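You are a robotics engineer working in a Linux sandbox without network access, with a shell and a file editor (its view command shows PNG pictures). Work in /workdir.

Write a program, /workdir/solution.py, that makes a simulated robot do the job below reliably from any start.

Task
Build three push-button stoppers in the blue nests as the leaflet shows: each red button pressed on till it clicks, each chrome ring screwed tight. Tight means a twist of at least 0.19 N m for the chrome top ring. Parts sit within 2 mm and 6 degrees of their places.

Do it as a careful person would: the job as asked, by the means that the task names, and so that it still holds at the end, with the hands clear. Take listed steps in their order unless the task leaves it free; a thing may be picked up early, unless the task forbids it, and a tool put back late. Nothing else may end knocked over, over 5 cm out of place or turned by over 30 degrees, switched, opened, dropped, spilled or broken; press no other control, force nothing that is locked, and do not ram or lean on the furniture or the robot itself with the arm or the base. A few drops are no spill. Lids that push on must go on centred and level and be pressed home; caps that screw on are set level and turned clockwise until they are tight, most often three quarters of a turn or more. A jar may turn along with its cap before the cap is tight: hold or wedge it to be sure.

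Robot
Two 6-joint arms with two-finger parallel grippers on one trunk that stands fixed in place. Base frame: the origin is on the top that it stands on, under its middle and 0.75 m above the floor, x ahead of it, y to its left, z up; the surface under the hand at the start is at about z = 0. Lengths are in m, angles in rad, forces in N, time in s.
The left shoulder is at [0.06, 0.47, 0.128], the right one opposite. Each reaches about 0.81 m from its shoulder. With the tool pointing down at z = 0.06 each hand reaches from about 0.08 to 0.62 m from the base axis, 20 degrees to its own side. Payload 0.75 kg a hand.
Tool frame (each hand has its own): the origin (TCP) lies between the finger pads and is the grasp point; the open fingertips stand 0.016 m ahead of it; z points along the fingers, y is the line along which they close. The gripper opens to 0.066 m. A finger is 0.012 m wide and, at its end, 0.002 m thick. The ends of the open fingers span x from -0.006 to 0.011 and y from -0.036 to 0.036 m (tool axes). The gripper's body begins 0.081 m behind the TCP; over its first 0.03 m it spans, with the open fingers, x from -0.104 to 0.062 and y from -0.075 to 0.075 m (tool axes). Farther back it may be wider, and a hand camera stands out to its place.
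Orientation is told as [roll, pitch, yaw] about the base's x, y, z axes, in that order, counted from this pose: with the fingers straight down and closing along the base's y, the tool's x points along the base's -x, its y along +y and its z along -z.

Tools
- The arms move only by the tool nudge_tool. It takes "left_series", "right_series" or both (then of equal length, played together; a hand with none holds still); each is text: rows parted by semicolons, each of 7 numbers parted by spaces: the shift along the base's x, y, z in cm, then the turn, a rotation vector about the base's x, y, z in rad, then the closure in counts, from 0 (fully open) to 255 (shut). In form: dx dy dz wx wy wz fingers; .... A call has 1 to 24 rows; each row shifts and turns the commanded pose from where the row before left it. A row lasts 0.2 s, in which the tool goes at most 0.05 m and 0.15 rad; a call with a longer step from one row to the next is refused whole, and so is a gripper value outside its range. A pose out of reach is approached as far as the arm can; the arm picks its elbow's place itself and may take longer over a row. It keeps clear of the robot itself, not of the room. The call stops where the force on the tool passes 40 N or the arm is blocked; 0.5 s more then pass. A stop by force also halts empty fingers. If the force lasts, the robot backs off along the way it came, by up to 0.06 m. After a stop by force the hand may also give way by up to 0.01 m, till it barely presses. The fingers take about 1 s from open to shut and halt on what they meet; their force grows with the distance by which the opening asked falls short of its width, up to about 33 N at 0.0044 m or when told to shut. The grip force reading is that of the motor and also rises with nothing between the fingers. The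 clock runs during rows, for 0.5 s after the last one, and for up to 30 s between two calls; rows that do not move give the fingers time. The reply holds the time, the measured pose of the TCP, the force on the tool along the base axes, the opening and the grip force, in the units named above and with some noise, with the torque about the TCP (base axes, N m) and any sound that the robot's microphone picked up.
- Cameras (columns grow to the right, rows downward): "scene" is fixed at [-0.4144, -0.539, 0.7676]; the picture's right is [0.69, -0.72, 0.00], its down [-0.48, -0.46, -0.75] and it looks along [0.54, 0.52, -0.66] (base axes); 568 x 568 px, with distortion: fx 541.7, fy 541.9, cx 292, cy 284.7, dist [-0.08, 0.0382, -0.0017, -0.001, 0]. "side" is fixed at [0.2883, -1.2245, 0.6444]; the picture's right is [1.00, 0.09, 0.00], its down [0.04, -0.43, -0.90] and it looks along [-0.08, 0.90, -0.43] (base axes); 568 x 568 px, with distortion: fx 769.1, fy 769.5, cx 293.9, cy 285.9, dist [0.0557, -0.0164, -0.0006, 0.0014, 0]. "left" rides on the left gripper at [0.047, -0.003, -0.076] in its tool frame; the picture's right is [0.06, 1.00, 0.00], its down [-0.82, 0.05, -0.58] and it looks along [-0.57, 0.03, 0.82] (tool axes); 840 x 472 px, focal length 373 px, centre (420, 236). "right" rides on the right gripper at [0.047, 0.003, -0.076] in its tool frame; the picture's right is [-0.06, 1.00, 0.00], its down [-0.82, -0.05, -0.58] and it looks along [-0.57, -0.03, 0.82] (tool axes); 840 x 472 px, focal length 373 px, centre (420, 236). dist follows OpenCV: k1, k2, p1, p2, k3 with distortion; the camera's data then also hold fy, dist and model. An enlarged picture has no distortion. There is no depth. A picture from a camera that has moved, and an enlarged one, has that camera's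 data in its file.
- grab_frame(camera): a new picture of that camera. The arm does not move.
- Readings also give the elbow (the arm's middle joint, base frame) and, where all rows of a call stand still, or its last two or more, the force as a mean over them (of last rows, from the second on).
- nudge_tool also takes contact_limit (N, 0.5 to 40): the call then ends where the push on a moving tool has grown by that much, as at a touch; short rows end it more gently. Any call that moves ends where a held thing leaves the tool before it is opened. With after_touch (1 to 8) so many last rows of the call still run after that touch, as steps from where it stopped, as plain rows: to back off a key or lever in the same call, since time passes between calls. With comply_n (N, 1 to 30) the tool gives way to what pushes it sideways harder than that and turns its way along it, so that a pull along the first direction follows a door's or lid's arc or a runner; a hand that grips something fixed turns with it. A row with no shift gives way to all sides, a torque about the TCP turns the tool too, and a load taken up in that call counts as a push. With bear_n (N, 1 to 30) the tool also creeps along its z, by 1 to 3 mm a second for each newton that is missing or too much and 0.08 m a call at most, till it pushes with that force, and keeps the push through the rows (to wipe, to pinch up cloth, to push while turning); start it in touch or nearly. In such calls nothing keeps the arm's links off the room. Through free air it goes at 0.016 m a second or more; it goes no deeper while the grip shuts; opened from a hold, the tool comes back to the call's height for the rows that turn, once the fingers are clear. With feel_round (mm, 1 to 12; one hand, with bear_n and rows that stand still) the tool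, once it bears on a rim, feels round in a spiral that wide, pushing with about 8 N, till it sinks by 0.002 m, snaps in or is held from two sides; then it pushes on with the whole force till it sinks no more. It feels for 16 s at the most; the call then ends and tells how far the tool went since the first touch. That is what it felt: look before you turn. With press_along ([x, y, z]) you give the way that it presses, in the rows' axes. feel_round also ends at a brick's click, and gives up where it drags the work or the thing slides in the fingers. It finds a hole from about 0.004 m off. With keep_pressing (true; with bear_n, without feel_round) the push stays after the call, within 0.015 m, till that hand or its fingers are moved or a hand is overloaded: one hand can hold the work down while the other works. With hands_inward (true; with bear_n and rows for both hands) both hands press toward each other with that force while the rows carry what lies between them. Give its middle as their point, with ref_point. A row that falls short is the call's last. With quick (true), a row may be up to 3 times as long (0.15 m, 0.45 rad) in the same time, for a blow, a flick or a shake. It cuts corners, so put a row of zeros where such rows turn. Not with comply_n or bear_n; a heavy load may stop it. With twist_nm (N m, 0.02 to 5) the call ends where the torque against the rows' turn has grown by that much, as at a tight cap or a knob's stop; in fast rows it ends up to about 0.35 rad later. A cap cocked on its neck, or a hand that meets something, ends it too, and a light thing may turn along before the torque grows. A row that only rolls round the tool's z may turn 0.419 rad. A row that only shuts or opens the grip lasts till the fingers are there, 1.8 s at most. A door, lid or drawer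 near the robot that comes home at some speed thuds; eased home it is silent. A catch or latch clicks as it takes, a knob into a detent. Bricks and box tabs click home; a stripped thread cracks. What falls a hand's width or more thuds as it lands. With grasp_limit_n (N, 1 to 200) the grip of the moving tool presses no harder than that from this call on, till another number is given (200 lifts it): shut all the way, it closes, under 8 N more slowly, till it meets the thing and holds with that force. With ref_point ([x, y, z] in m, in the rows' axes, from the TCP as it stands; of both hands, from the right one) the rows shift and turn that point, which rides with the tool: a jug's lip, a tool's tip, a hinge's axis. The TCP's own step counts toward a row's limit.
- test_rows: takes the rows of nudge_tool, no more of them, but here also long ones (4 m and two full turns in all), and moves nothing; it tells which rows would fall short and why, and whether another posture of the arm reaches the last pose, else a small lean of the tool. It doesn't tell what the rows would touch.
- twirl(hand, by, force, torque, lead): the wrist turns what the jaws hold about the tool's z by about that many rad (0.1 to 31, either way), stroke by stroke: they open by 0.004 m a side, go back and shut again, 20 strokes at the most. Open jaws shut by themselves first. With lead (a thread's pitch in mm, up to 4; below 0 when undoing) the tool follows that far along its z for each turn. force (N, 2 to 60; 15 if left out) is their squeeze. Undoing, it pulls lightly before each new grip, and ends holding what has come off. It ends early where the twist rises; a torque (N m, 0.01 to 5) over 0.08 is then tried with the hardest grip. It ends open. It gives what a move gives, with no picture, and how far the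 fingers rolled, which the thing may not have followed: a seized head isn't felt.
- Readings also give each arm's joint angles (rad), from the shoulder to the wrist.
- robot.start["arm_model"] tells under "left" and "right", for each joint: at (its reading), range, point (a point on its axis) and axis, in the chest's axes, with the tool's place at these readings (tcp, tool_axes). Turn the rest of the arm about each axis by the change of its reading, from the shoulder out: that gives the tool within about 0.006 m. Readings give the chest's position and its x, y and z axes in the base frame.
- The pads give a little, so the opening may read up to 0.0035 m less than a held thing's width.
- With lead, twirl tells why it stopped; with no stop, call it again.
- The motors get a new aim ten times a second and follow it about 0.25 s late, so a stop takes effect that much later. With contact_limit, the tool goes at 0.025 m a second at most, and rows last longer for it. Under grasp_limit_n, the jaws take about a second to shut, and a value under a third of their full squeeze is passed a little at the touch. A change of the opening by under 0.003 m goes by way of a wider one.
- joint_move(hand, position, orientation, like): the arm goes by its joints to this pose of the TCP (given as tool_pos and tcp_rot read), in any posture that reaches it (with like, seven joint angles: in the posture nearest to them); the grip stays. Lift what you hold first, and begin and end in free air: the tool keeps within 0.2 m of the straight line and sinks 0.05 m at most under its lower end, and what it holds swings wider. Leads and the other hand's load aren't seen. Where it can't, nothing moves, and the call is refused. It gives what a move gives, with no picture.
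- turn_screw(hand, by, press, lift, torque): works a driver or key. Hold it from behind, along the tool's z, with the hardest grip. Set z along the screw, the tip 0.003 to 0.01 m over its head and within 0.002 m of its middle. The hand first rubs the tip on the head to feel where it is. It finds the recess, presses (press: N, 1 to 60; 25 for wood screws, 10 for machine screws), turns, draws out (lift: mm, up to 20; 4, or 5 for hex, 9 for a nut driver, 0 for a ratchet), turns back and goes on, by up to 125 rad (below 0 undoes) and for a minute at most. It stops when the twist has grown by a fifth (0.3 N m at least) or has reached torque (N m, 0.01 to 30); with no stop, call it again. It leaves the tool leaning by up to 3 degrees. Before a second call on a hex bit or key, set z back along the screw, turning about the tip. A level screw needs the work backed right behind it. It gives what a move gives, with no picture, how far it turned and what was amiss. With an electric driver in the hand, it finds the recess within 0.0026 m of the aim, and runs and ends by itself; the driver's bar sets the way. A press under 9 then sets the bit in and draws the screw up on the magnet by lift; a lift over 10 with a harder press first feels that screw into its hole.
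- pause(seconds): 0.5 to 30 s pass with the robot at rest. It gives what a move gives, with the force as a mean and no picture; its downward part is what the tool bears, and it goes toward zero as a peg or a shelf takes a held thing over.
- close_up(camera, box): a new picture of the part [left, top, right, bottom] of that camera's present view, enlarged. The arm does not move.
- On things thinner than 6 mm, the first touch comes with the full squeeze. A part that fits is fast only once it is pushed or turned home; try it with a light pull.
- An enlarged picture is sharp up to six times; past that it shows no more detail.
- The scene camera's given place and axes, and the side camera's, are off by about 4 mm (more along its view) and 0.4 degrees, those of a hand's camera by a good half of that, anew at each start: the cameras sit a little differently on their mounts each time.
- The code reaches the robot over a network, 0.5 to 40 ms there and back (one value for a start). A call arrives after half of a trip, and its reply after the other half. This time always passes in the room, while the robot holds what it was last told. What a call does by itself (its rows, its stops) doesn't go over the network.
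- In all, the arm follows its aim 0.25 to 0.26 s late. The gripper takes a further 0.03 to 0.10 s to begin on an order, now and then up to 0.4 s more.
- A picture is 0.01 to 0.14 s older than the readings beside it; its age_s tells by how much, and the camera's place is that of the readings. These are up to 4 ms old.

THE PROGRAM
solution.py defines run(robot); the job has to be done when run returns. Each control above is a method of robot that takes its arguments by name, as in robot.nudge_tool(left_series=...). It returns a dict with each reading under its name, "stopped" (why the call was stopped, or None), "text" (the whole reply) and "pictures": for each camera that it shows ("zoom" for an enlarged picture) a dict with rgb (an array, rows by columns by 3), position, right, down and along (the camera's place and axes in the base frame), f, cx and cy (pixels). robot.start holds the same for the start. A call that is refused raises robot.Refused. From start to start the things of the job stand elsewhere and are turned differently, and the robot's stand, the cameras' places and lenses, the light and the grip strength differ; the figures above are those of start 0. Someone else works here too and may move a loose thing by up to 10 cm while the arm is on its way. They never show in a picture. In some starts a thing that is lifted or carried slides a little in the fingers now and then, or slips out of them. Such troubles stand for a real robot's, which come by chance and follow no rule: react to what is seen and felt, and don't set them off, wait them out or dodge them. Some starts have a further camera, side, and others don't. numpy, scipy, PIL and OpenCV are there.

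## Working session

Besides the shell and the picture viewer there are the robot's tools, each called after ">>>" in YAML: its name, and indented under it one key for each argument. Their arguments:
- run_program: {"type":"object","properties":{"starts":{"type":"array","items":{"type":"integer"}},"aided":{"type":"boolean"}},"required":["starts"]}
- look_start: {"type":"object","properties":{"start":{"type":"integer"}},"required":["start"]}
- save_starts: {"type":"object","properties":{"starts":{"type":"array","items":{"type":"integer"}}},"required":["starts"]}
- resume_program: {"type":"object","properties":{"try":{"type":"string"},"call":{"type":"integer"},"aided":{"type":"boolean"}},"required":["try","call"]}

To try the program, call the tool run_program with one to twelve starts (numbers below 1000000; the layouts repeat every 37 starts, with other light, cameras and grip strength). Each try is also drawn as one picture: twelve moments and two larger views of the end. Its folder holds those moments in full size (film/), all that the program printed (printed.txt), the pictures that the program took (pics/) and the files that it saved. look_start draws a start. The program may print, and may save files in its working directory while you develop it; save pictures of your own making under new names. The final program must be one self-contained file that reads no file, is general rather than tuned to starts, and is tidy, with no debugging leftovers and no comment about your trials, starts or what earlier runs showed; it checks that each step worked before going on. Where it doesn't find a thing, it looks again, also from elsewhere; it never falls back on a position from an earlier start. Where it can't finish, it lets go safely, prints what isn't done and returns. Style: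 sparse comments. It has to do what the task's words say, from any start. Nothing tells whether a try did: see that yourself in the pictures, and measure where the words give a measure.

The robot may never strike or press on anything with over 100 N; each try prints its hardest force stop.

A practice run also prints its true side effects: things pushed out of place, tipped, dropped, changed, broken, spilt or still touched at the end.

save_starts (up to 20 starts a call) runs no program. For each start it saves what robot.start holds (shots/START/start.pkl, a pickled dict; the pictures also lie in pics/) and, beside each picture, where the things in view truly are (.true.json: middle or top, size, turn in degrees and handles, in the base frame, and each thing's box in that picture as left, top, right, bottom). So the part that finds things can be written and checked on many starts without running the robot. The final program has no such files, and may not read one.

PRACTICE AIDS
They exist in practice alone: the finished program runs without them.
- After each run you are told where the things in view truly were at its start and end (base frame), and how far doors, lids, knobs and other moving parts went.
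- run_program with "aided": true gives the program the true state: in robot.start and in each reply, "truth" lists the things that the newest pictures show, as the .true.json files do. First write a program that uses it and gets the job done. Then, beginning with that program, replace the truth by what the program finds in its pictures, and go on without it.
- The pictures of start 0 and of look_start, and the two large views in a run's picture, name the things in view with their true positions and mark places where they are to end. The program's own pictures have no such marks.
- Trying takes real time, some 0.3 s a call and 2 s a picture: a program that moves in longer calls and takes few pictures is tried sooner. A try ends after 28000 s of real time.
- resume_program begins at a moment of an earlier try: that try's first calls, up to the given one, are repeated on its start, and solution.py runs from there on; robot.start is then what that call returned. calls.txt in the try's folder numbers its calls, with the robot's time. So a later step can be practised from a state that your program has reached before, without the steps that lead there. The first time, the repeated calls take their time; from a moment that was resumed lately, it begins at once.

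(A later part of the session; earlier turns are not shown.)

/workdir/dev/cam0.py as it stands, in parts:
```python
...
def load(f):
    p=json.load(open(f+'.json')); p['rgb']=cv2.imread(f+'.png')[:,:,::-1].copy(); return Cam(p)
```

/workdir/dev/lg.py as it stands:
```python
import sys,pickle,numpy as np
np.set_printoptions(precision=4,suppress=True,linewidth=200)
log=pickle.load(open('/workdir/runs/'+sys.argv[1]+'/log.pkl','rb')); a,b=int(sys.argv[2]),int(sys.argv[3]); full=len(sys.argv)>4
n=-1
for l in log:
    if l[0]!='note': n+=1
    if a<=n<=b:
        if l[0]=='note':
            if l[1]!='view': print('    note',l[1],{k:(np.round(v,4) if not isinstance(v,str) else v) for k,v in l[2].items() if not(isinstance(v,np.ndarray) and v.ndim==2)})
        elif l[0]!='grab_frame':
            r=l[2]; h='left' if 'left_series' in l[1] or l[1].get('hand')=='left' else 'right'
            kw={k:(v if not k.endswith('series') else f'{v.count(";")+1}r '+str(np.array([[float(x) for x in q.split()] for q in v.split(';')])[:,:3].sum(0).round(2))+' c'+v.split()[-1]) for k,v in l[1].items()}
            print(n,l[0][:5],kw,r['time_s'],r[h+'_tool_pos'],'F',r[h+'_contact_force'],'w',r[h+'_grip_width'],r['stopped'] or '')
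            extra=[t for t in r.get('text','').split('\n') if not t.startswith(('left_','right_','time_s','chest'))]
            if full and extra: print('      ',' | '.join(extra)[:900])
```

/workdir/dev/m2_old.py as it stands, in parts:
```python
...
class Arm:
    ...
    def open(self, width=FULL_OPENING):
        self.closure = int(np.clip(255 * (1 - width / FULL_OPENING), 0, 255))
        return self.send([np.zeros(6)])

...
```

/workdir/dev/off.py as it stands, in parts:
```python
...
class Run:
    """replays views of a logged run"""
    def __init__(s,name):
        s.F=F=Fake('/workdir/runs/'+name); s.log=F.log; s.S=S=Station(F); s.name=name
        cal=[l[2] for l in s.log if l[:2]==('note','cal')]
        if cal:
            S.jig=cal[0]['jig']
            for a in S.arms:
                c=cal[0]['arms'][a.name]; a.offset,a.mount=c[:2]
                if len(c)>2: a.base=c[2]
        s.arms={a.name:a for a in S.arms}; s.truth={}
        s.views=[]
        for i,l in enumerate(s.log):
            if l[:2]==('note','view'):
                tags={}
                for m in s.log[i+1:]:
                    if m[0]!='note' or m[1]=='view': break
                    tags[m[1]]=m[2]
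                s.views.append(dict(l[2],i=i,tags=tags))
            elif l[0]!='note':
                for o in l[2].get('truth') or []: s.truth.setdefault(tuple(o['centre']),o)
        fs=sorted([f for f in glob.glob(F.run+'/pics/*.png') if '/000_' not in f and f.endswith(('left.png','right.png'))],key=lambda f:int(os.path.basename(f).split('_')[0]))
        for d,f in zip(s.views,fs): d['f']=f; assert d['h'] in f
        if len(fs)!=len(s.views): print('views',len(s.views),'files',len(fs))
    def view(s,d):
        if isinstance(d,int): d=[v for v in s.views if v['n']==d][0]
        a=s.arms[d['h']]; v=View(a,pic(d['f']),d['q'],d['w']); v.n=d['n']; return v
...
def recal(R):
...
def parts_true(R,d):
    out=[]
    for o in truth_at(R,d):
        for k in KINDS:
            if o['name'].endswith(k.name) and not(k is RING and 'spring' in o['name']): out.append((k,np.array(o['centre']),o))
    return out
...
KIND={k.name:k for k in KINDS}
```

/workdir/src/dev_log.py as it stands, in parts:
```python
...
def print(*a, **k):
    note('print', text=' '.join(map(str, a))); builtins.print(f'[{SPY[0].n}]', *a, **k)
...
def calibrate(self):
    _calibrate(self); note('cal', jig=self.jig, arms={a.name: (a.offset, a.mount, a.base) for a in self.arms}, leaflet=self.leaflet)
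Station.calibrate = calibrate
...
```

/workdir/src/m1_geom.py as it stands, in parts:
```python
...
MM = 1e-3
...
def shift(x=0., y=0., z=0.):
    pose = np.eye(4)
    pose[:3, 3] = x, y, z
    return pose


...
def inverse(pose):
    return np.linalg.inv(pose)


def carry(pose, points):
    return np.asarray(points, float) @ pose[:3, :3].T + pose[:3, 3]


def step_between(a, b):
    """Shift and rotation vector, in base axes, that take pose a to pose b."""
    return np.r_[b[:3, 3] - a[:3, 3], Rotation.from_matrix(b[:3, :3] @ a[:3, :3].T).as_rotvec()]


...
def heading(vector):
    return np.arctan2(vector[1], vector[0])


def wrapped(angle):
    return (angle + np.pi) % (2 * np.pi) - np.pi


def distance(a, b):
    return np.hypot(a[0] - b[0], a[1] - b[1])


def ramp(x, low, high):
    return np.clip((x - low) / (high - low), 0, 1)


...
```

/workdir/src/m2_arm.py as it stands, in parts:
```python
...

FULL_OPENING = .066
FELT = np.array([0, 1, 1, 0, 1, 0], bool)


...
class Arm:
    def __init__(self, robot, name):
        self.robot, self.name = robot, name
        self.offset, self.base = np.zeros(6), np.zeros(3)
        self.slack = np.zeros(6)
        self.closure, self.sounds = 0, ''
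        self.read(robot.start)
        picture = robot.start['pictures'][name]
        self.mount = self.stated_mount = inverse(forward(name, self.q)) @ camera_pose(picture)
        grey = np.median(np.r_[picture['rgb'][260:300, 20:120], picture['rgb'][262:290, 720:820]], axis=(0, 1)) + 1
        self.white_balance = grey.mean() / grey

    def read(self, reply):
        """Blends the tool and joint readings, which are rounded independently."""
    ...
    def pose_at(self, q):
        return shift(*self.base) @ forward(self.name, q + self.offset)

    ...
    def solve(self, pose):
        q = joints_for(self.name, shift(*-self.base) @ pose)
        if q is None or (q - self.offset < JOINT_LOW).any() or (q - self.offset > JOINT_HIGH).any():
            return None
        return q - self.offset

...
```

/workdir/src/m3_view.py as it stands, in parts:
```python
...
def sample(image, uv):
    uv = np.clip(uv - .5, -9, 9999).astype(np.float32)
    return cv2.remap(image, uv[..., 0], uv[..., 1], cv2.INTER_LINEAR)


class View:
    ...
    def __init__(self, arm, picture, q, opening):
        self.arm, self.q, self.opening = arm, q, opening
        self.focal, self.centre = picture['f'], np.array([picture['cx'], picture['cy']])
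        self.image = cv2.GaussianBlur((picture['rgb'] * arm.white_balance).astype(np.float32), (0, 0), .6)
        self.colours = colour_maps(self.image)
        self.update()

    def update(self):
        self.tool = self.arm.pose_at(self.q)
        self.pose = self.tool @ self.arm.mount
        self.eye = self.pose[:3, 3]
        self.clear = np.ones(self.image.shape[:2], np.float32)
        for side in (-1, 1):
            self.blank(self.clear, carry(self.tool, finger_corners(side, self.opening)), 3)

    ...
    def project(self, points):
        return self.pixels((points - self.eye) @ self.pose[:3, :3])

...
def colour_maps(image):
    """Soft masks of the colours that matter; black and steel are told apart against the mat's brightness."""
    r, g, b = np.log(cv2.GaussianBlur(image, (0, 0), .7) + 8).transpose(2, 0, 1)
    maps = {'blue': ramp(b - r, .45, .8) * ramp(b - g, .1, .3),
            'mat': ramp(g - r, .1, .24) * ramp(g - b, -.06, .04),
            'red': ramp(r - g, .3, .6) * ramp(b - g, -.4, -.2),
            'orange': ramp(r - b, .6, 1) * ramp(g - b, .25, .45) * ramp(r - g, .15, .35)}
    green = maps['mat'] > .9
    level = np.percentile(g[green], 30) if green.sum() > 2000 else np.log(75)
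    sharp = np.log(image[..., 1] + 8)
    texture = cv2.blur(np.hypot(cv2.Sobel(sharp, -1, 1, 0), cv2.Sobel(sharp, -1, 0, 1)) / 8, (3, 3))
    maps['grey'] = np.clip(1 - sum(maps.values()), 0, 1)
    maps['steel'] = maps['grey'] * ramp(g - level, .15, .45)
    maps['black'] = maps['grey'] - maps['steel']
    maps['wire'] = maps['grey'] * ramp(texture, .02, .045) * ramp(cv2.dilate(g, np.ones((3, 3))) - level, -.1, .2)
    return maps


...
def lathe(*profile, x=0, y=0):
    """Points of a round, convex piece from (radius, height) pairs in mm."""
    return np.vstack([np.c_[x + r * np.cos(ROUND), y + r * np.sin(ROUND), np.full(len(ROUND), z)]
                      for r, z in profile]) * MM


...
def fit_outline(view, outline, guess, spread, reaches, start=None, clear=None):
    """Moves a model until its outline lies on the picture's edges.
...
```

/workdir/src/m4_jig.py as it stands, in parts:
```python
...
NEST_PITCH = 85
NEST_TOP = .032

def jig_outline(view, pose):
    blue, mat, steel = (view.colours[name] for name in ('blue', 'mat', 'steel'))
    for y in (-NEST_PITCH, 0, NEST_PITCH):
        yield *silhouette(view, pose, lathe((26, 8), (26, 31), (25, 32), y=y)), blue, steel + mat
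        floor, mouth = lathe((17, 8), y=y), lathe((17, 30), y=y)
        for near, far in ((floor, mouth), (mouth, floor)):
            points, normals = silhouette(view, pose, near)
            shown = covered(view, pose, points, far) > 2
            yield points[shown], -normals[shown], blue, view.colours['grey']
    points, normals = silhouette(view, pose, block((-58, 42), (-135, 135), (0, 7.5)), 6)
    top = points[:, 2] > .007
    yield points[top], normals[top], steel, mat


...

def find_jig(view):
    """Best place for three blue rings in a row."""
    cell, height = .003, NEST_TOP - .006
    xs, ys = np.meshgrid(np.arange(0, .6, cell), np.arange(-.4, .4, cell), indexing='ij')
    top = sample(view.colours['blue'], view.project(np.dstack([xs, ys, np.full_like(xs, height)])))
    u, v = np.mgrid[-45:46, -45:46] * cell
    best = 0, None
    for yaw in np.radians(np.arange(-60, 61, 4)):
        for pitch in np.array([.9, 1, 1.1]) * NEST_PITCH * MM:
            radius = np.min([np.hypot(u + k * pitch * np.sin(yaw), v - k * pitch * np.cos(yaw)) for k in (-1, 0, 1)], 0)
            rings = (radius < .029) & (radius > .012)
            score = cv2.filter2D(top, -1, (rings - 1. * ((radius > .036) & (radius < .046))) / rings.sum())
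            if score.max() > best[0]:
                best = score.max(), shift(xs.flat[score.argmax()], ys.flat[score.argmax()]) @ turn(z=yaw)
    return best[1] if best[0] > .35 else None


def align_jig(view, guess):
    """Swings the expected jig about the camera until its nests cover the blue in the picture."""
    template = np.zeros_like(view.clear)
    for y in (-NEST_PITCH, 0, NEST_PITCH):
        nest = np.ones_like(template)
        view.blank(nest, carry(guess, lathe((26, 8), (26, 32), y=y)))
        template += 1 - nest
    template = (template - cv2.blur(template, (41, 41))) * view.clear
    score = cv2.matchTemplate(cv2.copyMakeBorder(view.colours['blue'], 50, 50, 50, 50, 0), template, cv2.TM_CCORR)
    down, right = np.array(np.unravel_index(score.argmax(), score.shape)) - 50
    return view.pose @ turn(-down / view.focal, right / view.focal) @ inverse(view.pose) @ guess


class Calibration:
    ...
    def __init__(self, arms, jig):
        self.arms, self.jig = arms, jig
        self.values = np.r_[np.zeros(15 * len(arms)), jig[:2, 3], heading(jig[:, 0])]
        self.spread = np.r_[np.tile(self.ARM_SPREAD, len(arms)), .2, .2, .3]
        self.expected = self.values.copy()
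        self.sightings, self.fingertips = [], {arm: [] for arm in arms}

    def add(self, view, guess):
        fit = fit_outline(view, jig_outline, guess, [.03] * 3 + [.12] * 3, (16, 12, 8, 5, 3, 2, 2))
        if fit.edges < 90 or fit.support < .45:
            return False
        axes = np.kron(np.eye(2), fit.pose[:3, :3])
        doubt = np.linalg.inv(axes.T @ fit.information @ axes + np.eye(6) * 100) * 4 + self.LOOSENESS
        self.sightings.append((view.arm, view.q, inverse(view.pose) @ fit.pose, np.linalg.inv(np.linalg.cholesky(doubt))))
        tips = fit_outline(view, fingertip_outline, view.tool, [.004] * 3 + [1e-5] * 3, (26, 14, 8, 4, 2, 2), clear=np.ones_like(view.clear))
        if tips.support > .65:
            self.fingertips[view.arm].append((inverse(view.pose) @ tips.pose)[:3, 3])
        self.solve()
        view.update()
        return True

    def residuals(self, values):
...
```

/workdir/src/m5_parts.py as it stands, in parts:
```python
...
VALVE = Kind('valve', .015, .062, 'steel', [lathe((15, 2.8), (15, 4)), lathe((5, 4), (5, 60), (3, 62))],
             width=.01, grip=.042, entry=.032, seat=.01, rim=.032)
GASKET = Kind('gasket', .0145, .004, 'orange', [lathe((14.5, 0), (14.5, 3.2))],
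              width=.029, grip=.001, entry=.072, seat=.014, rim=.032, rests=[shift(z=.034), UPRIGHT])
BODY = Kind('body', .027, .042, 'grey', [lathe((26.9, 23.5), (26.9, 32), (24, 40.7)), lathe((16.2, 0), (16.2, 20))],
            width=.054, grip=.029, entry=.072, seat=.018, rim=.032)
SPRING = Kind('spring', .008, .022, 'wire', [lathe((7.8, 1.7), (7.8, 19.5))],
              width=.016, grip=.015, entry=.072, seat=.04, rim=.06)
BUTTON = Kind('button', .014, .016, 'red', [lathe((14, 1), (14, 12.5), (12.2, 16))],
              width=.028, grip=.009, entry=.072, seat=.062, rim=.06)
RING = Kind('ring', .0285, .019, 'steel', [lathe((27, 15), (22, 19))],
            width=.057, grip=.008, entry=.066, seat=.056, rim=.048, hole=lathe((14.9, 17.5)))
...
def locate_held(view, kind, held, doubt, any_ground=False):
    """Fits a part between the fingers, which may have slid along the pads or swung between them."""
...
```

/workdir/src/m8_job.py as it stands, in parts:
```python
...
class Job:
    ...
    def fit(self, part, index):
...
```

View /workdir/v/m.png

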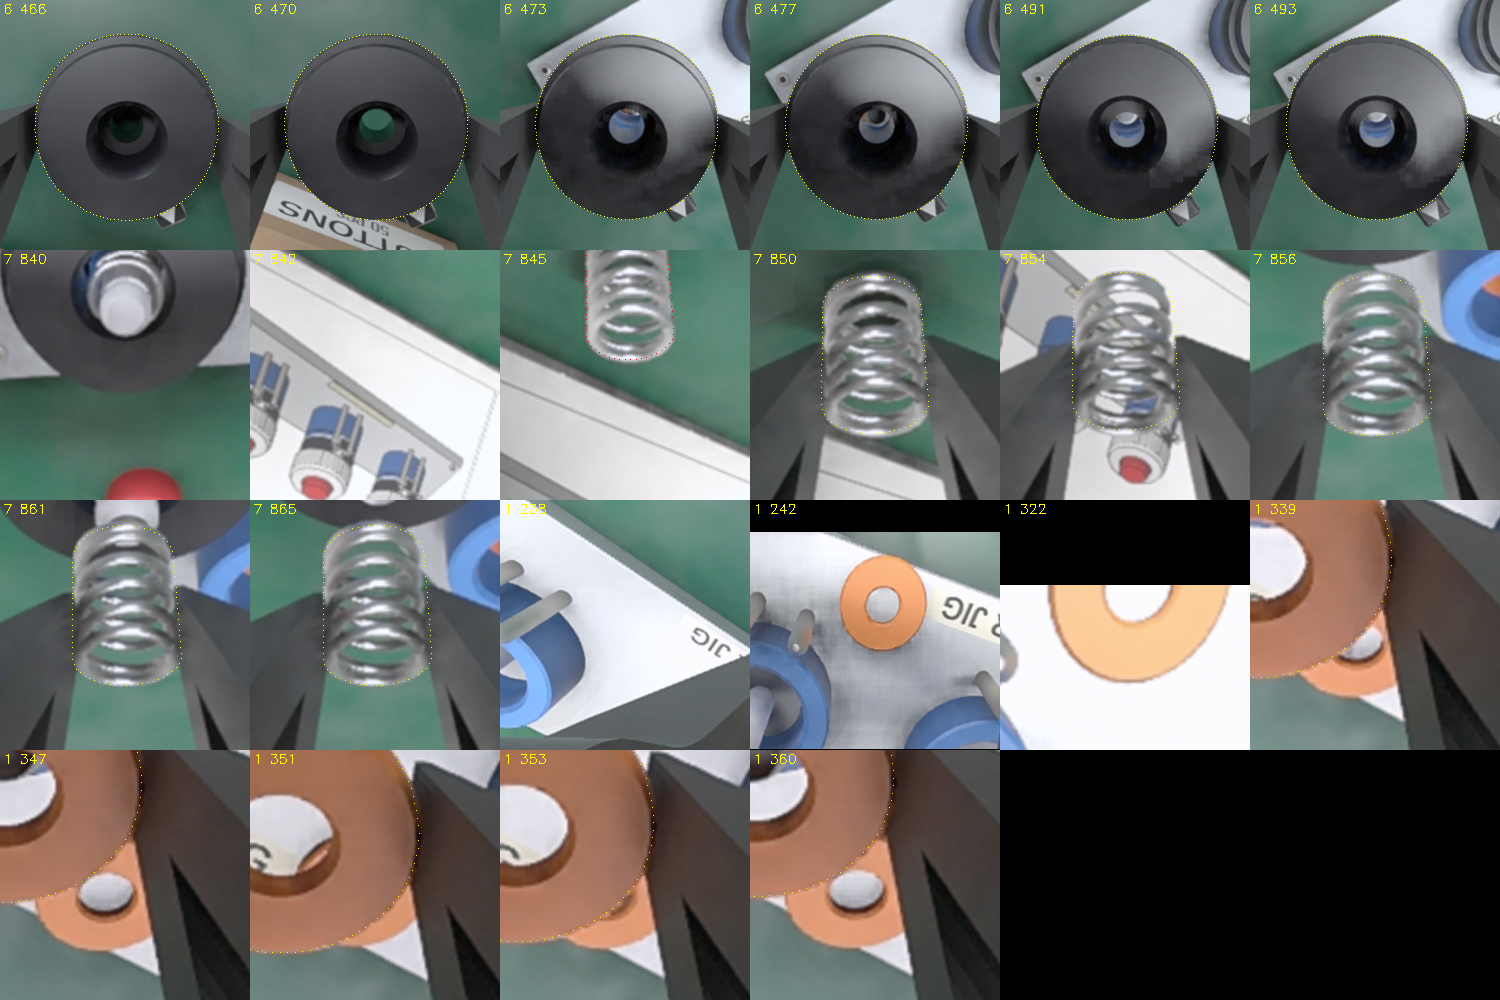

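```bash
cd /workdir; cat > dev/m5.py <<'E'
from off import *
import collections
D=collections.defaultdict(list); LUG=[]
for r in sorted(glob.glob('/workdir/runs/015*')):
    R=Run(os.path.basename(r)); cur=None
    for d in R.views:
        t=d['tags'].get('sight>')
        if t and t['ok']:
            cur=None; last=t
            if t['kind']=='body':
                c=[o for k,c,o in parts_true(R,d) if k is BODY and distance(c,t['pose'][:3,3])<.02]
                if c:
                    eye=(R.arms[d['h']].pose_at(d['q'])@d['mount'])[:3,3]
                    LUG.append((np.degrees(abs(wrapped(heading(eye-t['pose'][:3,3])-heading(t['pose'][:,0])))),np.degrees(wrapped(heading(t['pose'][:,0])-np.radians(c[0]['yaw']-90))),int(r[-1]),d['n']))
        t=d['tags'].get('hold')
        if t:
            k=KIND[t['kind']]; mid=[0,0,k.height/2]
            if cur is None: cur=[]; ref=t['before']; D[k.name].append(cur); cur.append((last['pose'][2,3]*1e3,np.arctan2(-ref[0,2],-ref[2,2])))
            ray=carry(ref,mid)-d['mount'][:3,3]; ray/=np.linalg.norm(ray); e=carry(t['held'],mid)-carry(ref,mid)
            cur.append((e@ray*1e3,e@np.cross([0,1,0],ray)*1e3,np.degrees(step_between(ref,t['held'])[4])))
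for k,v in D.items():
    print(k)
    for j,name in enumerate(('along','across','swing')):
        A=np.array([[x[j] for x in c[1:5]] for c in v if len(c)>4]); print('  ',name,'mean',A.mean(0),'sd',A.std(0),'sd vs first',(A-A[:,:1]).std(0))
L=np.array(sorted(LUG)); print(' '.join(f'{a:.0f}:{b:.1f}' for a,b,c,n in L))
E
python3 dev/m5.py; python3 dev/lg.py 015_start6 343 350 | cut -c1-150;  python3 dev/lg.py 015_start6 364 370 | cut -c1-150; python3 dev/lg.py 015_start2 376 382 | cut -c1-150;  python3 dev/lg.py 015_start6 482 490 | cut -c1-150; python3 dev/lg.py 015_start6 122 127 | cut -c1-150
```

```text
valve
   along mean [0.4 0.5 0.9 0.9] sd [0.3 0.4 0.6 0.6] sd vs first [0.  0.2 0.4 0.4]
   across mean [-0.   0.2  0.2 -0.1] sd [0.5 0.4 0.4 0.5] sd vs first [0.  0.2 0.3 0.3]
   swing mean [-0.2 -0.  -0.1 -0.1] sd [0.3 0.4 0.4 0.5] sd vs first [0.  0.3 0.4 0.4]
gasket
   along mean [0.4 0.4 0.5 0.5] sd [0.4 0.7 0.6 0.5] sd vs first [0.  0.5 0.5 0.5]
   across mean [-0.2 -0.3 -0.3 -0.3] sd [0.6 0.7 0.7 0.7] sd vs first [0.  0.4 0.4 0.4]
   swing mean [0.1 0.3 0.4 0.5] sd [0.2 0.4 0.5 0.5] sd vs first [0.  0.3 0.4 0.4]
body
   along mean [ 0.3  0.4 -0.2 -0.2] sd [0.4 0.4 0.7 0.7] sd vs first [0.  0.3 0.6 0.7]
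   across mean [-0.3 -0.3 -0.   0. ] sd [0.3 0.3 0.3 0.4] sd vs first [0.  0.1 0.2 0.3]
   swing mean [-0.4 -0.6 -1.3 -1.7] sd [0.3 0.6 0.7 0.9] sd vs first [0.  0.3 0.5 0.8]
spring
   along mean [-0.5 -0.4 -0.5 -0.6] sd [1.  1.1 1.3 1.6] sd vs first [0.  0.6 1.  1.3]
   across mean [-0.1 -0.  -0.1 -0.1] sd [0.4 0.4 0.4 0.4] sd vs first [0.  0.2 0.4 0.4]
   swing mean [0.2 0.2 0.2 0.2] sd [0.4 0.5 0.6 0.7] sd vs first [0.  0.3 0.4 0.5]
button
   along mean [0.4 0.8 0.7 0.7] sd [0.6 0.6 0.6 0.6] sd vs first [0.  0.4 0.3 0.3]
   across mean [0.  0.1 0.1 0.1] sd [0.4 0.5 0.5 0.5] sd vs first [0.  0.1 0.1 0.1]
   swing mean [-0.2 -0.3 -0.3 -0.2] sd [0.2 0.3 0.4 0.3] sd vs first [0.  0.1 0.3 0.3]
ring
   along mean [ 0.2 -0.2  0.   0.2] sd [0.5 0.6 0.7 0.9] sd vs first [0.  0.3 0.6 0.9]
   across mean [-0.  -0.2 -0.2 -0.1] sd [0.4 0.4 0.5 0.5] sd vs first [0.  0.2 0.3 0.4]
   swing mean [ 0.1 -0.5 -0.8 -0.8] sd [1.6 1.3 1.5 1.4] sd vs first [0.  0.8 1.2 1.7]
0:-0.0 1:-0.2 1:0.2 5:0.6 6:-0.1 7:0.3 8:0.5 10:0.7 14:0.0 21:-1.3 23:0.9 23:-0.1 23:0.9 23:0.4 23:-0.2 25:-0.4 25:1.0 25:1.4 26:0.7 26:0.3 26:0.6 26:0.9 27:1.6 28:0.4 28:-0.7 30:-0.3 30:-0.2 31:-0.6 31:-0.9 31:-0.2 32:0.1 36:0.1 36:2.3 37:1.8 40:-1.3 40:-1.6 46:1.2 48:0.5 90:0.5 92:0.4 106:0.5 112:0.4 138:-1.3 139:1.1 139:-0.4 139:-1.4 140:-0.9 141:-0.8 142:-0.5 143:-1.2 143:-1.2 143:0.3 144:0.4 146:0.3 146:0.6 161:1.4 162:-0.6 174:-0.8
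343 nudge {'left_series': '3r [-0.03  0.2  -1.05] c255'} 538.2 [0.2748, -0.0152, 0.1128] F [2.9, -7.1, 4.0] w 0.0525 
344 nudge {'left_series': '3r [ 0.09 -0.04  0.85] c255'} 539.3 [0.2757, -0.0145, 0.1205] F [-8.4, 17.7, -5.0] w 0.0525 
    note line_up> {'miss': array([ 0.0005, -0.0001,  0.0037]), 'tilt': array([-0.0035,  0.0118,  0.0053])}
364 nudge {'left_series': '3r [ 0.02 -0.03 -0.69] c255'} 558.8 [0.2744, -0.0152, 0.087] F [1.2, -4.7, 6.8] w 0.0525 
365 nudge {'left_series': '3r [-0.12 -0.01 -0.61] c255'} 559.9 [0.2732, -0.0148, 0.0782] F [-5.4, 10.4, 1.2] w 0.0525 
366 nudge {'left_series': '3r [ 0.4   0.08 -0.2 ] c255'} 561.1 [0.2733, -0.015, 0.0756] F [-7.4, 9.7, 1.8] w 0.0525 
367 nudge {'left_series': '3r [ 0.14 -0.02 -0.41] c255'} 562.2 [0.2742, -0.0156, 0.0722] F [-5.7, 7.0, 1.8] w 0.0525 
368 nudge {'left_series': '3r [0.06 0.04 1.69] c255'} 563.3 [0.2738, -0.0153, 0.0711] F [3.9, -21.0, 1.5] w 0.0525 
369 nudge {'left_series': '1r [0.   0.   0.41] c255'} 564.1 [0.2736, -0.0147, 0.0717] F [-3.8, 1.0, -6.0] w 0.0525 
    note descend> {'short': np.float64(0.014), 'z': np.float64(0.03), 'miss': array([-0.0009, -0.0003,  0.014 ])}
370 nudge {'left_series': '12r [-0.15  0.33  5.96] c255'} 567.0 [0.279, -0.0103, 0.1273] F [-0.4, 1.7, -7.7] w 0.0525 
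376 nudge {'left_series': '3r [-0.16  0.36 -0.63] c255'} 558.1 [0.3197, 0.0233, 0.1123] F [-3.6, 6.2, -1.8] w 0.0526 
    note line_up> {'miss': array([-0.0018,  0.003 , -0.0072]), 'tilt': array([ 0.0123,  0.0177, -0.0014])}
482 nudge {'left_series': '3r [ 0.15  0.11 -0.5 ] c255'} 707.5 [0.2705, 0.1583, 0.0934] F [0.6, -1.6, 5.4] w 0.0524 
483 nudge {'left_series': '3r [ 0.06  0.03 -0.48] c255'} 708.6 [0.2714, 0.1583, 0.088] F [-0.2, -2.1, 5.7] w 0.0524 
484 nudge {'left_series': '3r [-0.02  0.03 -0.42] c255'} 709.8 [0.2717, 0.1581, 0.0847] F [1.1, -1.6, 5.5] w 0.0524 
485 nudge {'left_series': '3r [-0.03  0.04 -0.57] c255'} 710.9 [0.2713, 0.1593, 0.0785] F [1.1, -2.3, 5.4] w 0.0524 
486 nudge {'left_series': '3r [ 0.01 -0.06 -0.42] c255'} 712.0 [0.2714, 0.1589, 0.0744] F [1.1, -2.5, 5.0] w 0.0524 
487 nudge {'left_series': '3r [ 0.   -0.03 -0.49] c255'} 713.2 [0.2714, 0.1584, 0.0701] F [0.2, 0.3, 6.7] w 0.0524 
488 nudge {'left_series': '3r [-0.01  0.04 -0.55] c255'} 714.3 [0.2724, 0.1576, 0.067] F [0.6, -1.6, 9.5] w 0.0524 
489 nudge {'left_series': '1r [0.   0.   0.26] c255'} 715.1 [0.2725, 0.1577, 0.0669] F [0.2, 0.8, 4.6] w 0.0524 
    note descend> {'short': np.float64(0.0074), 'z': np.float64(0.0234), 'miss': array([ 0.0013, -0.0012,  0.0074])}
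490 nudge {'left_series': '14r [ 0.09 -0.41  7.98] c255'} 718.5 [0.2717, 0.158, 0.1308] F [0.7, 0.6, -7.6] w 0.0524 
122 nudge {'left_series': '3r [0.51 0.1  0.  ] c255'} 273.1 [0.2706, -0.0108, 0.0874] F [-3.8, 11.6, -0.6] w 0.0086 
123 nudge {'left_series': '3r [-0.03  0.08  1.91] c255'} 274.2 [0.2717, -0.0118, 0.0912] F [5.4, -16.9, -0.2] w 0.0086 
    note line_up> {'miss': array([-0.0003, -0.0005,  0.0025]), 'tilt': array([-0.0061,  0.0028, -0.    ])}Traceback (most recent call last):
    return bound(*args, **kwds)
numpy._core._exceptions._UFuncOutputCastingError: Cannot cast ufunc 'multiply' output from dtype('float64') to dtype('bool') with casting rule 'same_kind'

During handling of the above exception, another exception occurred:

Traceback (most recent call last):
  File "/workdir/dev/lg.py", line 9, in <module>
    if l[1]!='view': print('    note',l[1],{k:(np.round(v,4) if not isinstance(v,str) else v) for k,v in l[2].items() if not(isinstance(v,np.ndarray) and v.ndim==2)})
                                               ~~~~~~~~^^^^^
numpy._core._exceptions._UFuncOutputCastingError: Cannot cast ufunc 'multiply' output from dtype('float64') to dtype('bool') with casting rule 'same_kind'
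Traceback (most recent call last):
numpy._core._exceptions._UFuncOutputCastingError: Cannot cast ufunc 'multiply' output from dtype('float64') to dtype('bool') with casting rule 'same_kind'

During handling of the above exception, another exception occurred:

Traceback (most recent call last):
  File "/workdir/dev/lg.py", line 9, in <module>
    if l[1]!='view': print('    note',l[1],{k:(np.round(v,4) if not isinstance(v,str) else v) for k,v in l[2].items() if not(isinstance(v,np.ndarray) and v.ndim==2)})
                                               ~~~~~~~~^^^^^
numpy._core._exceptions._UFuncOutputCastingError: Cannot cast ufunc 'multiply' output from dtype('float64') to dtype('bool') with casting rule 'same_kind'
Traceback (most recent call last):
numpy._core._exceptions._UFuncOutputCastingError: Cannot cast ufunc 'multiply' output from dtype('float64') to dtype('bool') with casting rule 'same_kind'

During handling of the above exception, another exception occurred:

Traceback (most recent call last):
  File "/workdir/dev/lg.py", line 9, in <module>
    if l[1]!='view': print('    note',l[1],{k:(np.round(v,4) if not isinstance(v,str) else v) for k,v in l[2].items() if not(isinstance(v,np.ndarray) and v.ndim==2)})
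                                               ~~~~~~~~^^^^^
numpy._core._exceptions._UFuncOutputCastingError: Cannot cast ufunc 'multiply' output from dtype('float64') to dtype('bool') with casting rule 'same_kind'
```

```bash
cd /workdir; sed -i "s/if not isinstance(v,str) else v/if isinstance(v,(float,np.ndarray)) else v/; s/if not(isinstance(v,np.ndarray) and v.ndim==2)/if k!='state' and not(isinstance(v,np.ndarray) and v.ndim==2)/" dev/lg.py; cat > dev/m6.py <<'E'
from off import *
np.set_printoptions(precision=1,suppress=True,linewidth=200)
R=Run(sys.argv[1]); print('jig',R.S.jig[:2,3]*1e3,np.degrees(heading(R.S.jig[:,0])).round(2))
for d in R.views:
    t=d['tags'].get('hold')
    if t and int(sys.argv[2])<=d['n']<=int(sys.argv[3]):
        k=KIND[t['kind']]; T=R.arms[d['h']].pose_at(d['q']); P=T@t['held']; m=carry(P,[0,0,k.height/2])
        c=min([(np.linalg.norm(c-m),o) for kk,c,o in parts_true(R,d) if kk is k],key=lambda x:x[0],default=(0,None))[1]
        if c: print(d['n'],m*1e3,'yaw',np.degrees(heading(P[:,0])+np.pi/2).round(1)%360,'true',np.array(c['centre'])*1e3,c['yaw']%360,c['tilt'],c['foot_top_z'])
E
python3 dev/m6.py 015_start6 455 600; python3 dev/m6.py 015_start7 845 892;python3 dev/m6.py 015_start4 595 705
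```

```text
jig [274.4  68. ] -0.34
466 [459.5 504.6  19.9] yaw 135.4 true [461. 511.  21.] 136.0 0 [0.0, 0.042]
470 [458.8 504.5 108.6] yaw 135.4 true [460. 511. 110.] 136.0 0 [0.089, 0.131]
473 [274.9 157.8 102.8] yaw 269.7 true [271. 159. 104.] 278.0 0 [0.083, 0.125]
477 [275.7 152.9  94.9] yaw 269.6 true [272. 154.  96.] 278.0 1 [0.074, 0.118]
491 [276.3 152.2 108. ] yaw 269.7 true [272. 154. 110.] 278.0 6 [0.084, 0.135]
493 [275.6 152.  110.5] yaw 269.2 true [271. 154. 112.] 278.0 6 [0.087, 0.137]
501 [277.3 153.3  96.1] yaw 269.7 true [273. 155.  98.] 278.0 6 [0.073, 0.123]
516 [274.5 152.4 105.7] yaw 269.3 true [270. 154. 107.] 279.0 7 [0.082, 0.133]
518 [276.2 153.5 109.3] yaw 269.6 true [271. 155. 111.] 279.0 7 [0.085, 0.137]
522 [276.  153.3  98.2] yaw 269.7 true [271. 155. 100.] 279.0 7 [0.074, 0.126]
537 [275.8 151.8 109.4] yaw 270.1 true [271. 154. 111.] 280.0 5 [0.086, 0.136]
539 [275.1 152.3 108.8] yaw 269.1 true [271. 154. 110.] 279.0 5 [0.085, 0.135]
543 [275.7 153.3  96.9] yaw 269.1 true [271. 155.  98.] 280.0 5 [0.074, 0.123]
557 [274.5 150.5 109.2] yaw 269.4 true [270. 153. 111.] 280.0 5 [0.086, 0.135]
560 [123.4 101.7 109. ] yaw 270.3 true [119. 103. 111.] 281.0 6 [0.086, 0.136]
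564 [120.5 100.4  34.4] yaw 269.8 true [116. 101.  36.] 281.0 5 [0.011, 0.061]
582 [119.1 100.4  19.7] yaw 281.4 true [115. 101.  21.] 283.0 0 [0.0, 0.042]
586 [119.4 100.  106.6] yaw 281.5 true [115. 101. 109.] 283.0 1 [0.088, 0.13]
588 [272.5 154.4 110.1] yaw 269.9 true [269. 156. 111.] 271.0 0 [0.09, 0.132]
592 [274.8 153.1  98.8] yaw 269.4 true [272. 155.  99.] 271.0 1 [0.078, 0.121]
jig [322.   19.9] -0.06
850 [473.3 -23.6  11.4] yaw 89.9 true [480. -21.  11.] 159.0 0 [0.0, 0.022]
854 [471.9 -24.9  97.5] yaw 90.3 true [478. -22.  97.] 159.0 0 [0.086, 0.109]
856 [322.   20.7  98.5] yaw 104.8 true [328.  25.  96.] 174.0 1 [0.085, 0.107]
861 [322.6  18.7  85.9] yaw 105.1 true [329.  23.  84.] 174.0 1 [0.073, 0.095]
865 [323.   18.7  95.3] yaw 105.0 true [329.  23.  93.] 174.0 1 [0.082, 0.104]
867 [322.7  18.5  98.6] yaw 104.6 true [329.  23.  96.] 174.0 0 [0.085, 0.107]
874 [322.8  18.6  85.5] yaw 104.7 true [329.  23.  83.] 174.0 0 [0.072, 0.094]
878 [324.   19.4  94.3] yaw 104.5 true [330.  24.  91.] 173.0 1 [0.08, 0.103]
880 [322.7  20.   98.7] yaw 105.2 true [329.  24.  96.] 174.0 1 [0.085, 0.107]
888 [322.6  20.5  85.3] yaw 105.2 true [329.  25.  83.] 174.0 1 [0.072, 0.094]
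892 [322.1  18.2  99.6] yaw 105.2 true [328.  22.  97.] 173.0 1 [0.086, 0.108]
jig [327.6  70.1] -0.26
596 [ 427.1 -374.8   11.3] yaw 90.0 true [ 426. -375.   11.] 6.0 0 [0.0, 0.022]
600 [ 426.2 -375.    96.8] yaw 90.1 true [ 425. -375.   96.] 6.0 0 [0.085, 0.107]
603 [326.3 -16.2  99.3] yaw 255.0 true [323. -16.  99.] 169.0 1 [0.088, 0.11]
607 [324.9 -15.8  87.9] yaw 255.2 true [322. -16.  87.] 169.0 1 [0.076, 0.098]
611 [324.8 -15.2  99.7] yaw 255.3 true [322. -15.  99.] 169.0 1 [0.088, 0.11]
613 [326.7 -15.7 100. ] yaw 254.9 true [324. -16. 100.] 169.0 0 [0.089, 0.111]
618 [324.4 -16.5  86.8] yaw 254.9 true [322. -16.  86.] 168.0 0 [0.075, 0.097]
622 [325.4 -17.  100. ] yaw 254.8 true [322. -17. 100.] 168.0 1 [0.088, 0.111]
624 [325.6 -15.7  98.4] yaw 255.3 true [323. -16.  98.] 169.0 0 [0.087, 0.109]
628 [325.2 -16.4  92.8] yaw 255.3 true [322. -16.  92.] 169.0 0 [0.081, 0.103]
634 [323.9 -17.1  99.6] yaw 255.4 true [321. -17.  99.] 169.0 1 [0.088, 0.11]
636 [326.2 -16.6  97. ] yaw 255.1 true [323. -17.  97.] 169.0 0 [0.086, 0.108]
642 [325.2 -15.6  88.9] yaw 254.9 true [322. -15.  88.] 168.0 0 [0.077, 0.099]
661 [ 574.2 -216.3   12.5] yaw 90.1 true [ 574. -215.   11.] 291.0 0 [0.0, 0.022]
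665 [ 575.5 -216.9   96.6] yaw 89.8 true [ 575. -216.   96.] 291.0 0 [0.085, 0.107]
667 [326.8  69.7  99.3] yaw 120.2 true [325.  71.  99.] 321.0 1 [0.087, 0.11]
671 [325.7  67.8  88.8] yaw 120.3 true [325.  70.  87.] 321.0 1 [0.076, 0.099]
675 [326.5  69.5  87.9] yaw 120.2 true [326.  72.  86.] 321.0 0 [0.075, 0.097]
680 [325.8  69.1  99.4] yaw 120.2 true [326.  72.  98.] 320.0 3 [0.086, 0.109]
682 [328.1  69.4  99.9] yaw 119.6 true [328.  73.  98.] 320.0 3 [0.087, 0.11]
689 [326.3  69.5  86.3] yaw 119.7 true [326.  73.  84.] 320.0 3 [0.073, 0.096]
693 [327.3  71.7 102.7] yaw 119.5 true [327.  75. 101.] 319.0 2 [0.089, 0.112]
695 [325.4  69.2  99.7] yaw 119.9 true [325.  73.  98.] 320.0 3 [0.086, 0.109]
699 [327.1  69.6  88.1] yaw 120.0 true [327.  73.  86.] 320.0 3 [0.074, 0.097]
704 [326.3  68.3  98.1] yaw 120.1 true [326.  71.  96.] 319.0 8 [0.084, 0.109]
```

```bash
cd /workdir
cat >> dev/off.py <<'E'
def gauge(R):
    "maps true base coordinates near the jig to the program's"
    J=R.S.jig; t=shift(np.round((J[0,3]-.225)/.05)*.05+.225,np.round((J[1,3]+.03)/.05)*.05-.03); return J@inverse(t)
def hold_episodes(R):
    "per direct pick: kind, sight views, hold views (up to the first descent at the nest)"
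    out=[]; cur=None; V={d['i']:d for d in R.views}; last=None
    for i,l in enumerate(R.log):
        if i in V: last=V[i]
        if l[0]!='note': continue
        if l[1]=='pick': cur=dict(l[2],kind=KIND[l[2]['kind']],sights=[],holds=[],lined=False); out.append(cur)
        elif cur is None: continue
        elif l[1]=='sight>' and l[2]['ok']: cur['sights'].append(last)
        elif l[1]=='hold': cur['holds'].append(last)
        elif l[1]=='line_up>': cur['lined']=True
        elif l[1]=='descend>' and cur['lined']: cur=None
    return [e for e in out if len(e['holds'])>=4 and e['target'][2]>.005]
def true_middle(R,d,kind,near):
    c=[(np.linalg.norm(c-near),c,o) for kk,c,o in parts_true(R,d) if kk is kind]
    if not c or min(x[0] for x in c)>.02: return None
    _,c,o=min(c,key=lambda x:x[0])
    if kind is BODY: a=np.radians(o['yaw']-90); c=c-.004*np.array([np.cos(a),np.sin(a),0])
    if kind is RING: c=c-[0,0,.0005]
    return carry(gauge(R),c)
E
cat > dev/m7.py <<'E'
from off import *
import collections
D=collections.defaultdict(list)
for r in sorted(glob.glob('/workdir/runs/015*')):
    R=Run(os.path.basename(r))
    for e in hold_episodes(R):
        k=e['kind']; mid=[0,0,k.height/2]; ref=e['holds'][0]['tags']['hold']['before']; T=[]
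        for d in e['holds'][2:]:
            tool=R.arms[d['h']].pose_at(d['q']); m=true_middle(R,d,k,carry(tool@ref,mid))
            if m is not None: T.append(carry(inverse(tool),m))
        if not T: continue
        T=np.mean(T,0); ray=T-d['mount'][:3,3]; ray/=np.linalg.norm(ray); row=[(carry(ref,mid)-T)@ray,(carry(ref,mid)-T)@np.cross([0,1,0],ray)]
        for d in e['holds'][:4]:
            v=R.view(d); f=locate_held(v,k,ref,.004); row.append((carry(inverse(v.tool)@f.pose,mid)-T)@ray)
        row.append((carry(inverse(v.tool)@f.pose,mid)-T)@np.cross([0,1,0],ray)); row.append((carry(inverse(v.tool)@f.pose,mid)-T)[1])
        D[k.name].append(np.array(row)*1e3)
        if k is SPRING: print(R.name[9:],d['n'],e['lean'],D[k.name][-1])
print('table along, across | wide along x4 | across, y')
for k,v in D.items(): print(k,len(v),'mean',np.mean(v,0),'sd',np.std(v,0),'max',np.abs(v).max(0))
E
python3 dev/m7.py
```

```text
0 612 0 [-1.1 -0.5 -0.8 -1.3 -1.8 -1.8  0.1  0. ]
0 645 0 [ 1.8 -0.3  1.   0.7 -0.8 -0.6 -0.1  0.1]
0 685 0.25 [-1.4  1.5 -5.4 -5.9 -5.5 -5.7  0.8  0.4]
1 521 0 [-0.6  0.7 -2.6 -2.7 -3.1 -2.6  0.2  0.1]
1 551 0.25 [-2.2  0.2 -4.7 -4.9 -6.6 -4.   0.2  0.5]
2 465 0 [ 0.1  0.  -0.3 -1.1 -1.6 -1.6  0.4 -0. ]
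2 496 0.25 [-0.1 -0.8 -3.6 -3.9 -4.3 -4.8  0.1 -0.6]
2 531 0 [-1.5  0.3 -2.7 -3.  -3.1 -3.1  0.3 -0.1]
3 427 0 [-2.3  0.2 -3.1 -3.3 -1.1 -1.4  0.8  0. ]
3 461 0 [-0.1  1.3 -1.5 -1.7 -2.5 -2.2  0.7 -0.1]
3 491 0 [-0.3  1.2 -2.3 -2.7 -3.1 -2.7  0.7 -0.3]
4 607 0 [-0.5  0.  -1.3 -1.  -1.6 -1.6  0.6  0.2]
4 671 0.5 [-1.4  1.3 -2.6 -1.3 -4.4 -4.2  0.5  0.5]
4 742 0.25 [-0.6  0.6 -1.8 -3.3 -4.2 -4.6  0.7  0.2]
5 507 0 [-1.4 -0.5 -0.9 -2.3 -1.5 -1.6 -0.1  1. ]
5 550 0.25 [-0.5  0.6 -1.7 -3.2 -3.  -3.3  0.7 -0.1]
5 578 0.5 [-0.8  1.3 -2.3 -2.8 -4.1 -3.8  1.2  0.7]
6 630 0 [-1.   0.9 -1.3 -0.3 -3.6 -2.2  0.8  0. ]
6 660 0.25 [-0.8  0.1 -4.2 -5.6 -3.9 -3.9  0.3  0.1]
6 692 0 [-0.7  0.8 -0.9 -1.4 -1.4 -1.3  0.8 -0.1]
7 831 0 [-0.5 -0.1  0.1 -0.8 -2.3 -2.4  0.2  0.6]
7 861 0.5 [-3.9  1.5 -6.5 -6.8 -7.4 -6.6  1.2  0.8]
7 941 0 [ 1.5 -0.   1.   0.6 -0.2 -0.2  0.2  0.5]
table along, across | wide along x4 | across, y
valve 24 mean [-0.1  0.7  0.6  0.6  0.8  0.5  0.8  0.1] sd [0.7 0.6 0.7 0.6 0.8 1.2 1.4 0.4] max [1.6 1.8 1.7 1.9 2.2 4.9 4.3 1. ]
gasket 23 mean [ 0.7  0.8  1.   0.8  1.3  0.8  0.5 -0.1] sd [0.5 0.8 0.4 0.5 0.7 0.8 0.4 0.3] max [1.8 1.9 1.9 1.9 2.8 1.8 1.1 0.6]
body 23 mean [1.  0.5 1.6 1.1 0.2 0.3 0.5 0.1] sd [0.5 0.5 0.7 0.6 1.  0.9 0.5 0.4] max [1.8 1.6 2.8 2.9 4.4 3.6 1.8 0.7]
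spring 23 mean [-0.8  0.5 -2.1 -2.5 -3.1 -2.9  0.5  0.2] sd [1.1 0.7 1.9 1.9 1.8 1.6 0.4 0.4] max [3.9 1.5 6.5 6.8 7.4 6.6 1.2 1. ]
button 15 mean [-1.   0.9 -0.7 -0.1 -0.2 -0.3  0.8 -0.1] sd [0.8 0.7 0.6 0.7 0.3 0.5 0.5 0.4] max [2.6 2.  1.8 1.4 0.8 1.5 1.7 0.9]
ring 15 mean [-1.6  0.6 -1.2 -2.  -1.1 -0.6  0.4 -0.1] sd [1.2 0.8 1.2 1.5 2.  1.3 0.6 0.5] max [4.4 2.3 4.  5.  7.6 3.8 1.6 1.1]
```

```bash
cd /workdir; cat > dev/m8.py <<'E'
# height gauge: fit separate jig features with free z in the inspect views, and seated parts with known height
from off import *
import collections
np.set_printoptions(precision=2,suppress=True,linewidth=200)
D=collections.defaultdict(list)
def tri(views,outline,P):
    "joint fit over views, bearing only: intersects the rays"
    A=np.zeros((3,3)); b=np.zeros(3)
    for v,(o,c) in zip(views,outline):
        f=fit_outline(v,o,P,[.003,.003,.0001,1e-5,1e-5,1e-5],(8,4,2,2))
        if f.support<.5: continue
        p=carry(f.pose,c); r=p-v.eye; r/=np.linalg.norm(r); M=np.eye(3)-np.outer(r,r); A+=M; b+=M@p
    return (np.linalg.solve(A,b)-carry(P,c))*1e3 if np.linalg.eigvalsh(A)[0]>.1 else None
for r in sorted(glob.glob('/workdir/runs/015*')):
    R=Run(os.path.basename(r)); S=R.S
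    end=[i for i,l in enumerate(R.log) if l[:2]==('note','cal')][0]
    V=[R.view(d) for d in R.views if d['i']<end]
    G=gauge(R)
    T={tuple(c):(k,o) for d in R.views if d['i']<end for k,c,o in parts_true(R,d)}
    for c,(k,o) in T.items():
        if k in(BUTTON,GASKET,VALVE) and distance(c,S.jig[:3,3])<.24:
            P=G@shift(c[0],c[1],c[2]-k.height/2); vs=[v for v in V if sample(v.clear,v.project(np.array([c]))[None])[0,0]>.9]
            e=tri(vs,[(k.outline,[0,0,k.height/2])]*len(vs),P) if len(vs)>3 else None
            if e is not None: D[k.name].append(e)
for k,v in D.items(): print(k,len(v),np.mean(v,0),np.std(v,0))
E
python3 dev/m8.py
```

```text
valve 11 [-0.12  0.17 -1.26] [0.43 0.51 0.39]
gasket 2 [-0.16 -0.78 -0.37] [0.19 0.78 0.66]
button 9 [ 0.14 -0.45 -1.64] [0.26 0.3  0.32]
```

```bash
cd /workdir; python3 - <<'E'
s=open('src/m4_jig.py').read()
s=s.replace("NEST_TOP = .032","NEST_TOP = .033\nNEST = lathe((26, 9.5), (26, 32.3), (25, 33.3))")
s=s.replace("lathe((26, 8), (26, 31), (25, 32), y=y)","NEST + [0, y * MM, 0]").replace("lathe((17, 8), y=y), lathe((17, 30), y=y)","lathe((17, 9.5), y=y), lathe((17, 31.3), y=y)")
s=s.replace("(0, 7.5))","(0, 8.8))").replace("lathe((26, 8), (26, 32), y=y)","NEST + [0, y * MM, 0]")
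s=s.replace('''def find_jig(view):''','''def plate_colour(view, jig):
    points = carry(jig, [[x, y, .01] for x in (-.02, .02, .033) for y in (-.125, -.0425, .0425, .125)])
    uv = view.project(points)[None]
    colours = sample(view.image, uv)[0] / view.white_balance
    return colours[(sample(view.clear, uv)[0] > .9) & (colours.max(1) < 235) & (colours.min(1) > 50)]


def find_jig(view):''')
s=s.replace('''        self.sightings, self.fingertips = [], {arm: [] for arm in arms}
''','''        self.sightings = []
        self.fingertips, self.greys = ({arm: [] for arm in arms} for _ in range(2))
''')
s=s.replace('''        self.solve()
        view.update()
''','''        self.greys[view.arm] += list(plate_colour(view, fit.pose))
        if len(self.greys[view.arm]) > 15:
            view.arm.white_balance = np.median([grey.mean() / grey for grey in self.greys[view.arm]], axis=0)
        self.solve()
        view.update()
''')
open('src/m4_jig.py','w').write(s)
s=open('src/m2_arm.py').read()
s=s.replace("        self.white_balance = grey.mean() / grey\n","        self.white_balance = grey.mean() / grey * FINGER_TINT\n")
s=s.replace("FULL_OPENING = .066\n","FULL_OPENING = .066\nFINGER_TINT = np.array([1.025, 1.02, .955])\n")
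open('src/m2_arm.py','w').write(s)
s=open('src/m3_view.py').read()
s=s.replace("        self.arm, self.q, self.opening = arm, q, opening\n","        self.arm, self.q, self.opening, self.white_balance = arm, q, opening, arm.white_balance\n")
s=s.replace('''    maps = {'blue': ramp(b - r, .45, .8) * ramp(b - g, .1, .3),
            'mat': ramp(g - r, .1, .24) * ramp(g - b, -.06, .04),
            'red': ramp(r - g, .3, .6) * ramp(b - g, -.4, -.2),
            'orange': ramp(r - b, .6, 1) * ramp(g - b, .25, .45) * ramp(r - g, .15, .35)}''','''    maps = {'blue': ramp(b - r, .38, .73) * ramp(b - g, .05, .23),
            'mat': ramp(g - r, .05, .16) * ramp(g - b, -.02, .04),
            'red': ramp(r - g, .3, .6) * ramp(b - g, -.47, -.27),
            'orange': ramp(r - b, .65, 1.05) * ramp(g - b, .32, .52) * ramp(r - g, .15, .35)}''')
s=s.replace("    green = maps['mat'] > .9\n","    green = maps['mat'] * (g - r) > .23\n")
open('src/m3_view.py','w').write(s)
s=open('dev/off.py').read()
s=s.replace('''        s.arms={a.name:a for a in S.arms}; s.truth={}''','''        s.arms={a.name:a for a in S.arms}; s.truth={}
        if cal and 'leaflet' in cal[0]: S.leaflet=cal[0]['leaflet']
        if cal and 'wb' in cal[0]:
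            for a in S.arms: a.white_balance=cal[0]['wb'][a.name]
        if os.path.exists(F.run+'/recal.pkl') and not os.environ.get('RAW'):
            S.jig,c=pickle.load(open(F.run+'/recal.pkl','rb'))
            for a in S.arms: a.offset,a.mount,a.base,a.white_balance=c[a.name]''')
open('dev/off.py','w').write(s)
s=open('src/dev_log.py').read()
s=s.replace("leaflet=self.leaflet)","leaflet=self.leaflet, wb={a.name: a.white_balance for a in self.arms})")
open('src/dev_log.py','w').write(s)
E
cat > dev/rc.py <<'E'
import os; os.environ['RAW']='1'
from off import *
np.set_printoptions(precision=3,suppress=True)
for r in sorted(f for a in sys.argv[1:] for f in glob.glob('/workdir/runs/'+a+'*')):
    R=Run(os.path.basename(r)); w0=[a.white_balance for a in R.S.arms]; C=recal(R)
    pickle.dump((R.S.jig,{a.name:(a.offset,a.mount,a.base,a.white_balance) for a in R.S.arms}),open(r+'/recal.pkl','wb'))
    print(R.name,len(C.sightings),R.S.jig[:2,3]*1e3,'rms',np.sqrt((C.residuals(C.values)**2).mean()).round(2),[a.white_balance/w for a,w in zip(R.S.arms,w0)],[len(g) for g in C.greys.values()])
E
python3 dev/rc.py 015 012_start{41,12,51,18}; python3 dev/m8.py
```

```text
012_start12 18 [322.347  20.766] rms 0.39 [array([1.003, 0.998, 1.003]), array([0.966, 1.008, 1.028])] [64, 72]
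012_start18 18 [328.284  15.007] rms 0.76 [array([0.996, 1.014, 0.993]), array([0.988, 0.993, 1.024])] [75, 71]
012_start41 18 [327.812  69.723] rms 0.47 [array([1.024, 1.001, 0.973]), array([1.002, 1.006, 0.992])] [71, 72]
012_start51 18 [271.364  71.698] rms 0.53 [array([1.02 , 0.991, 0.991]), array([0.986, 0.986, 1.032])] [60, 66]
015_start0 17 [227.662 -29.119] rms 0.49 [array([1.012, 1.014, 0.973]), array([1.024, 0.987, 0.986])] [69, 72]
015_start1 17 [267.629 -29.447] rms 0.45 [array([0.994, 0.998, 1.013]), array([1.01 , 0.989, 1.002])] [61, 45]
015_start2 18 [325.079  23.843] rms 0.48 [array([1.038, 1.007, 0.958]), array([0.997, 1.011, 0.99 ])] [66, 68]
015_start3 18 [268.694  72.406] rms 0.69 [array([1.005, 1.018, 0.976]), array([1.023, 0.996, 0.983])] [75, 73]
015_start4 18 [327.546  70.097] rms 0.48 [array([1.011, 1.003, 0.983]), array([1.003, 0.983, 1.015])] [62, 70]
015_start5 18 [328.919  17.896] rms 0.43 [array([0.997, 0.992, 1.015]), array([0.991, 0.993, 1.021])] [55, 60]
015_start6 18 [274.188  67.894] rms 0.44 [array([1.038, 0.985, 0.976]), array([0.971, 1.033, 0.995])] [71, 65]
015_start7 18 [321.784  19.858] rms 0.46 [array([0.999, 1.009, 0.993]), array([1.015, 0.996, 0.989])] [73, 64]
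valve 11 [-0.12  0.2  -0.08] [0.43 0.52 0.41]
gasket 2 [ 0.   -0.25  0.44] [0.03 0.05 0.14]
button 9 [ 0.14 -0.43 -0.38] [0.27 0.37 0.36]
```

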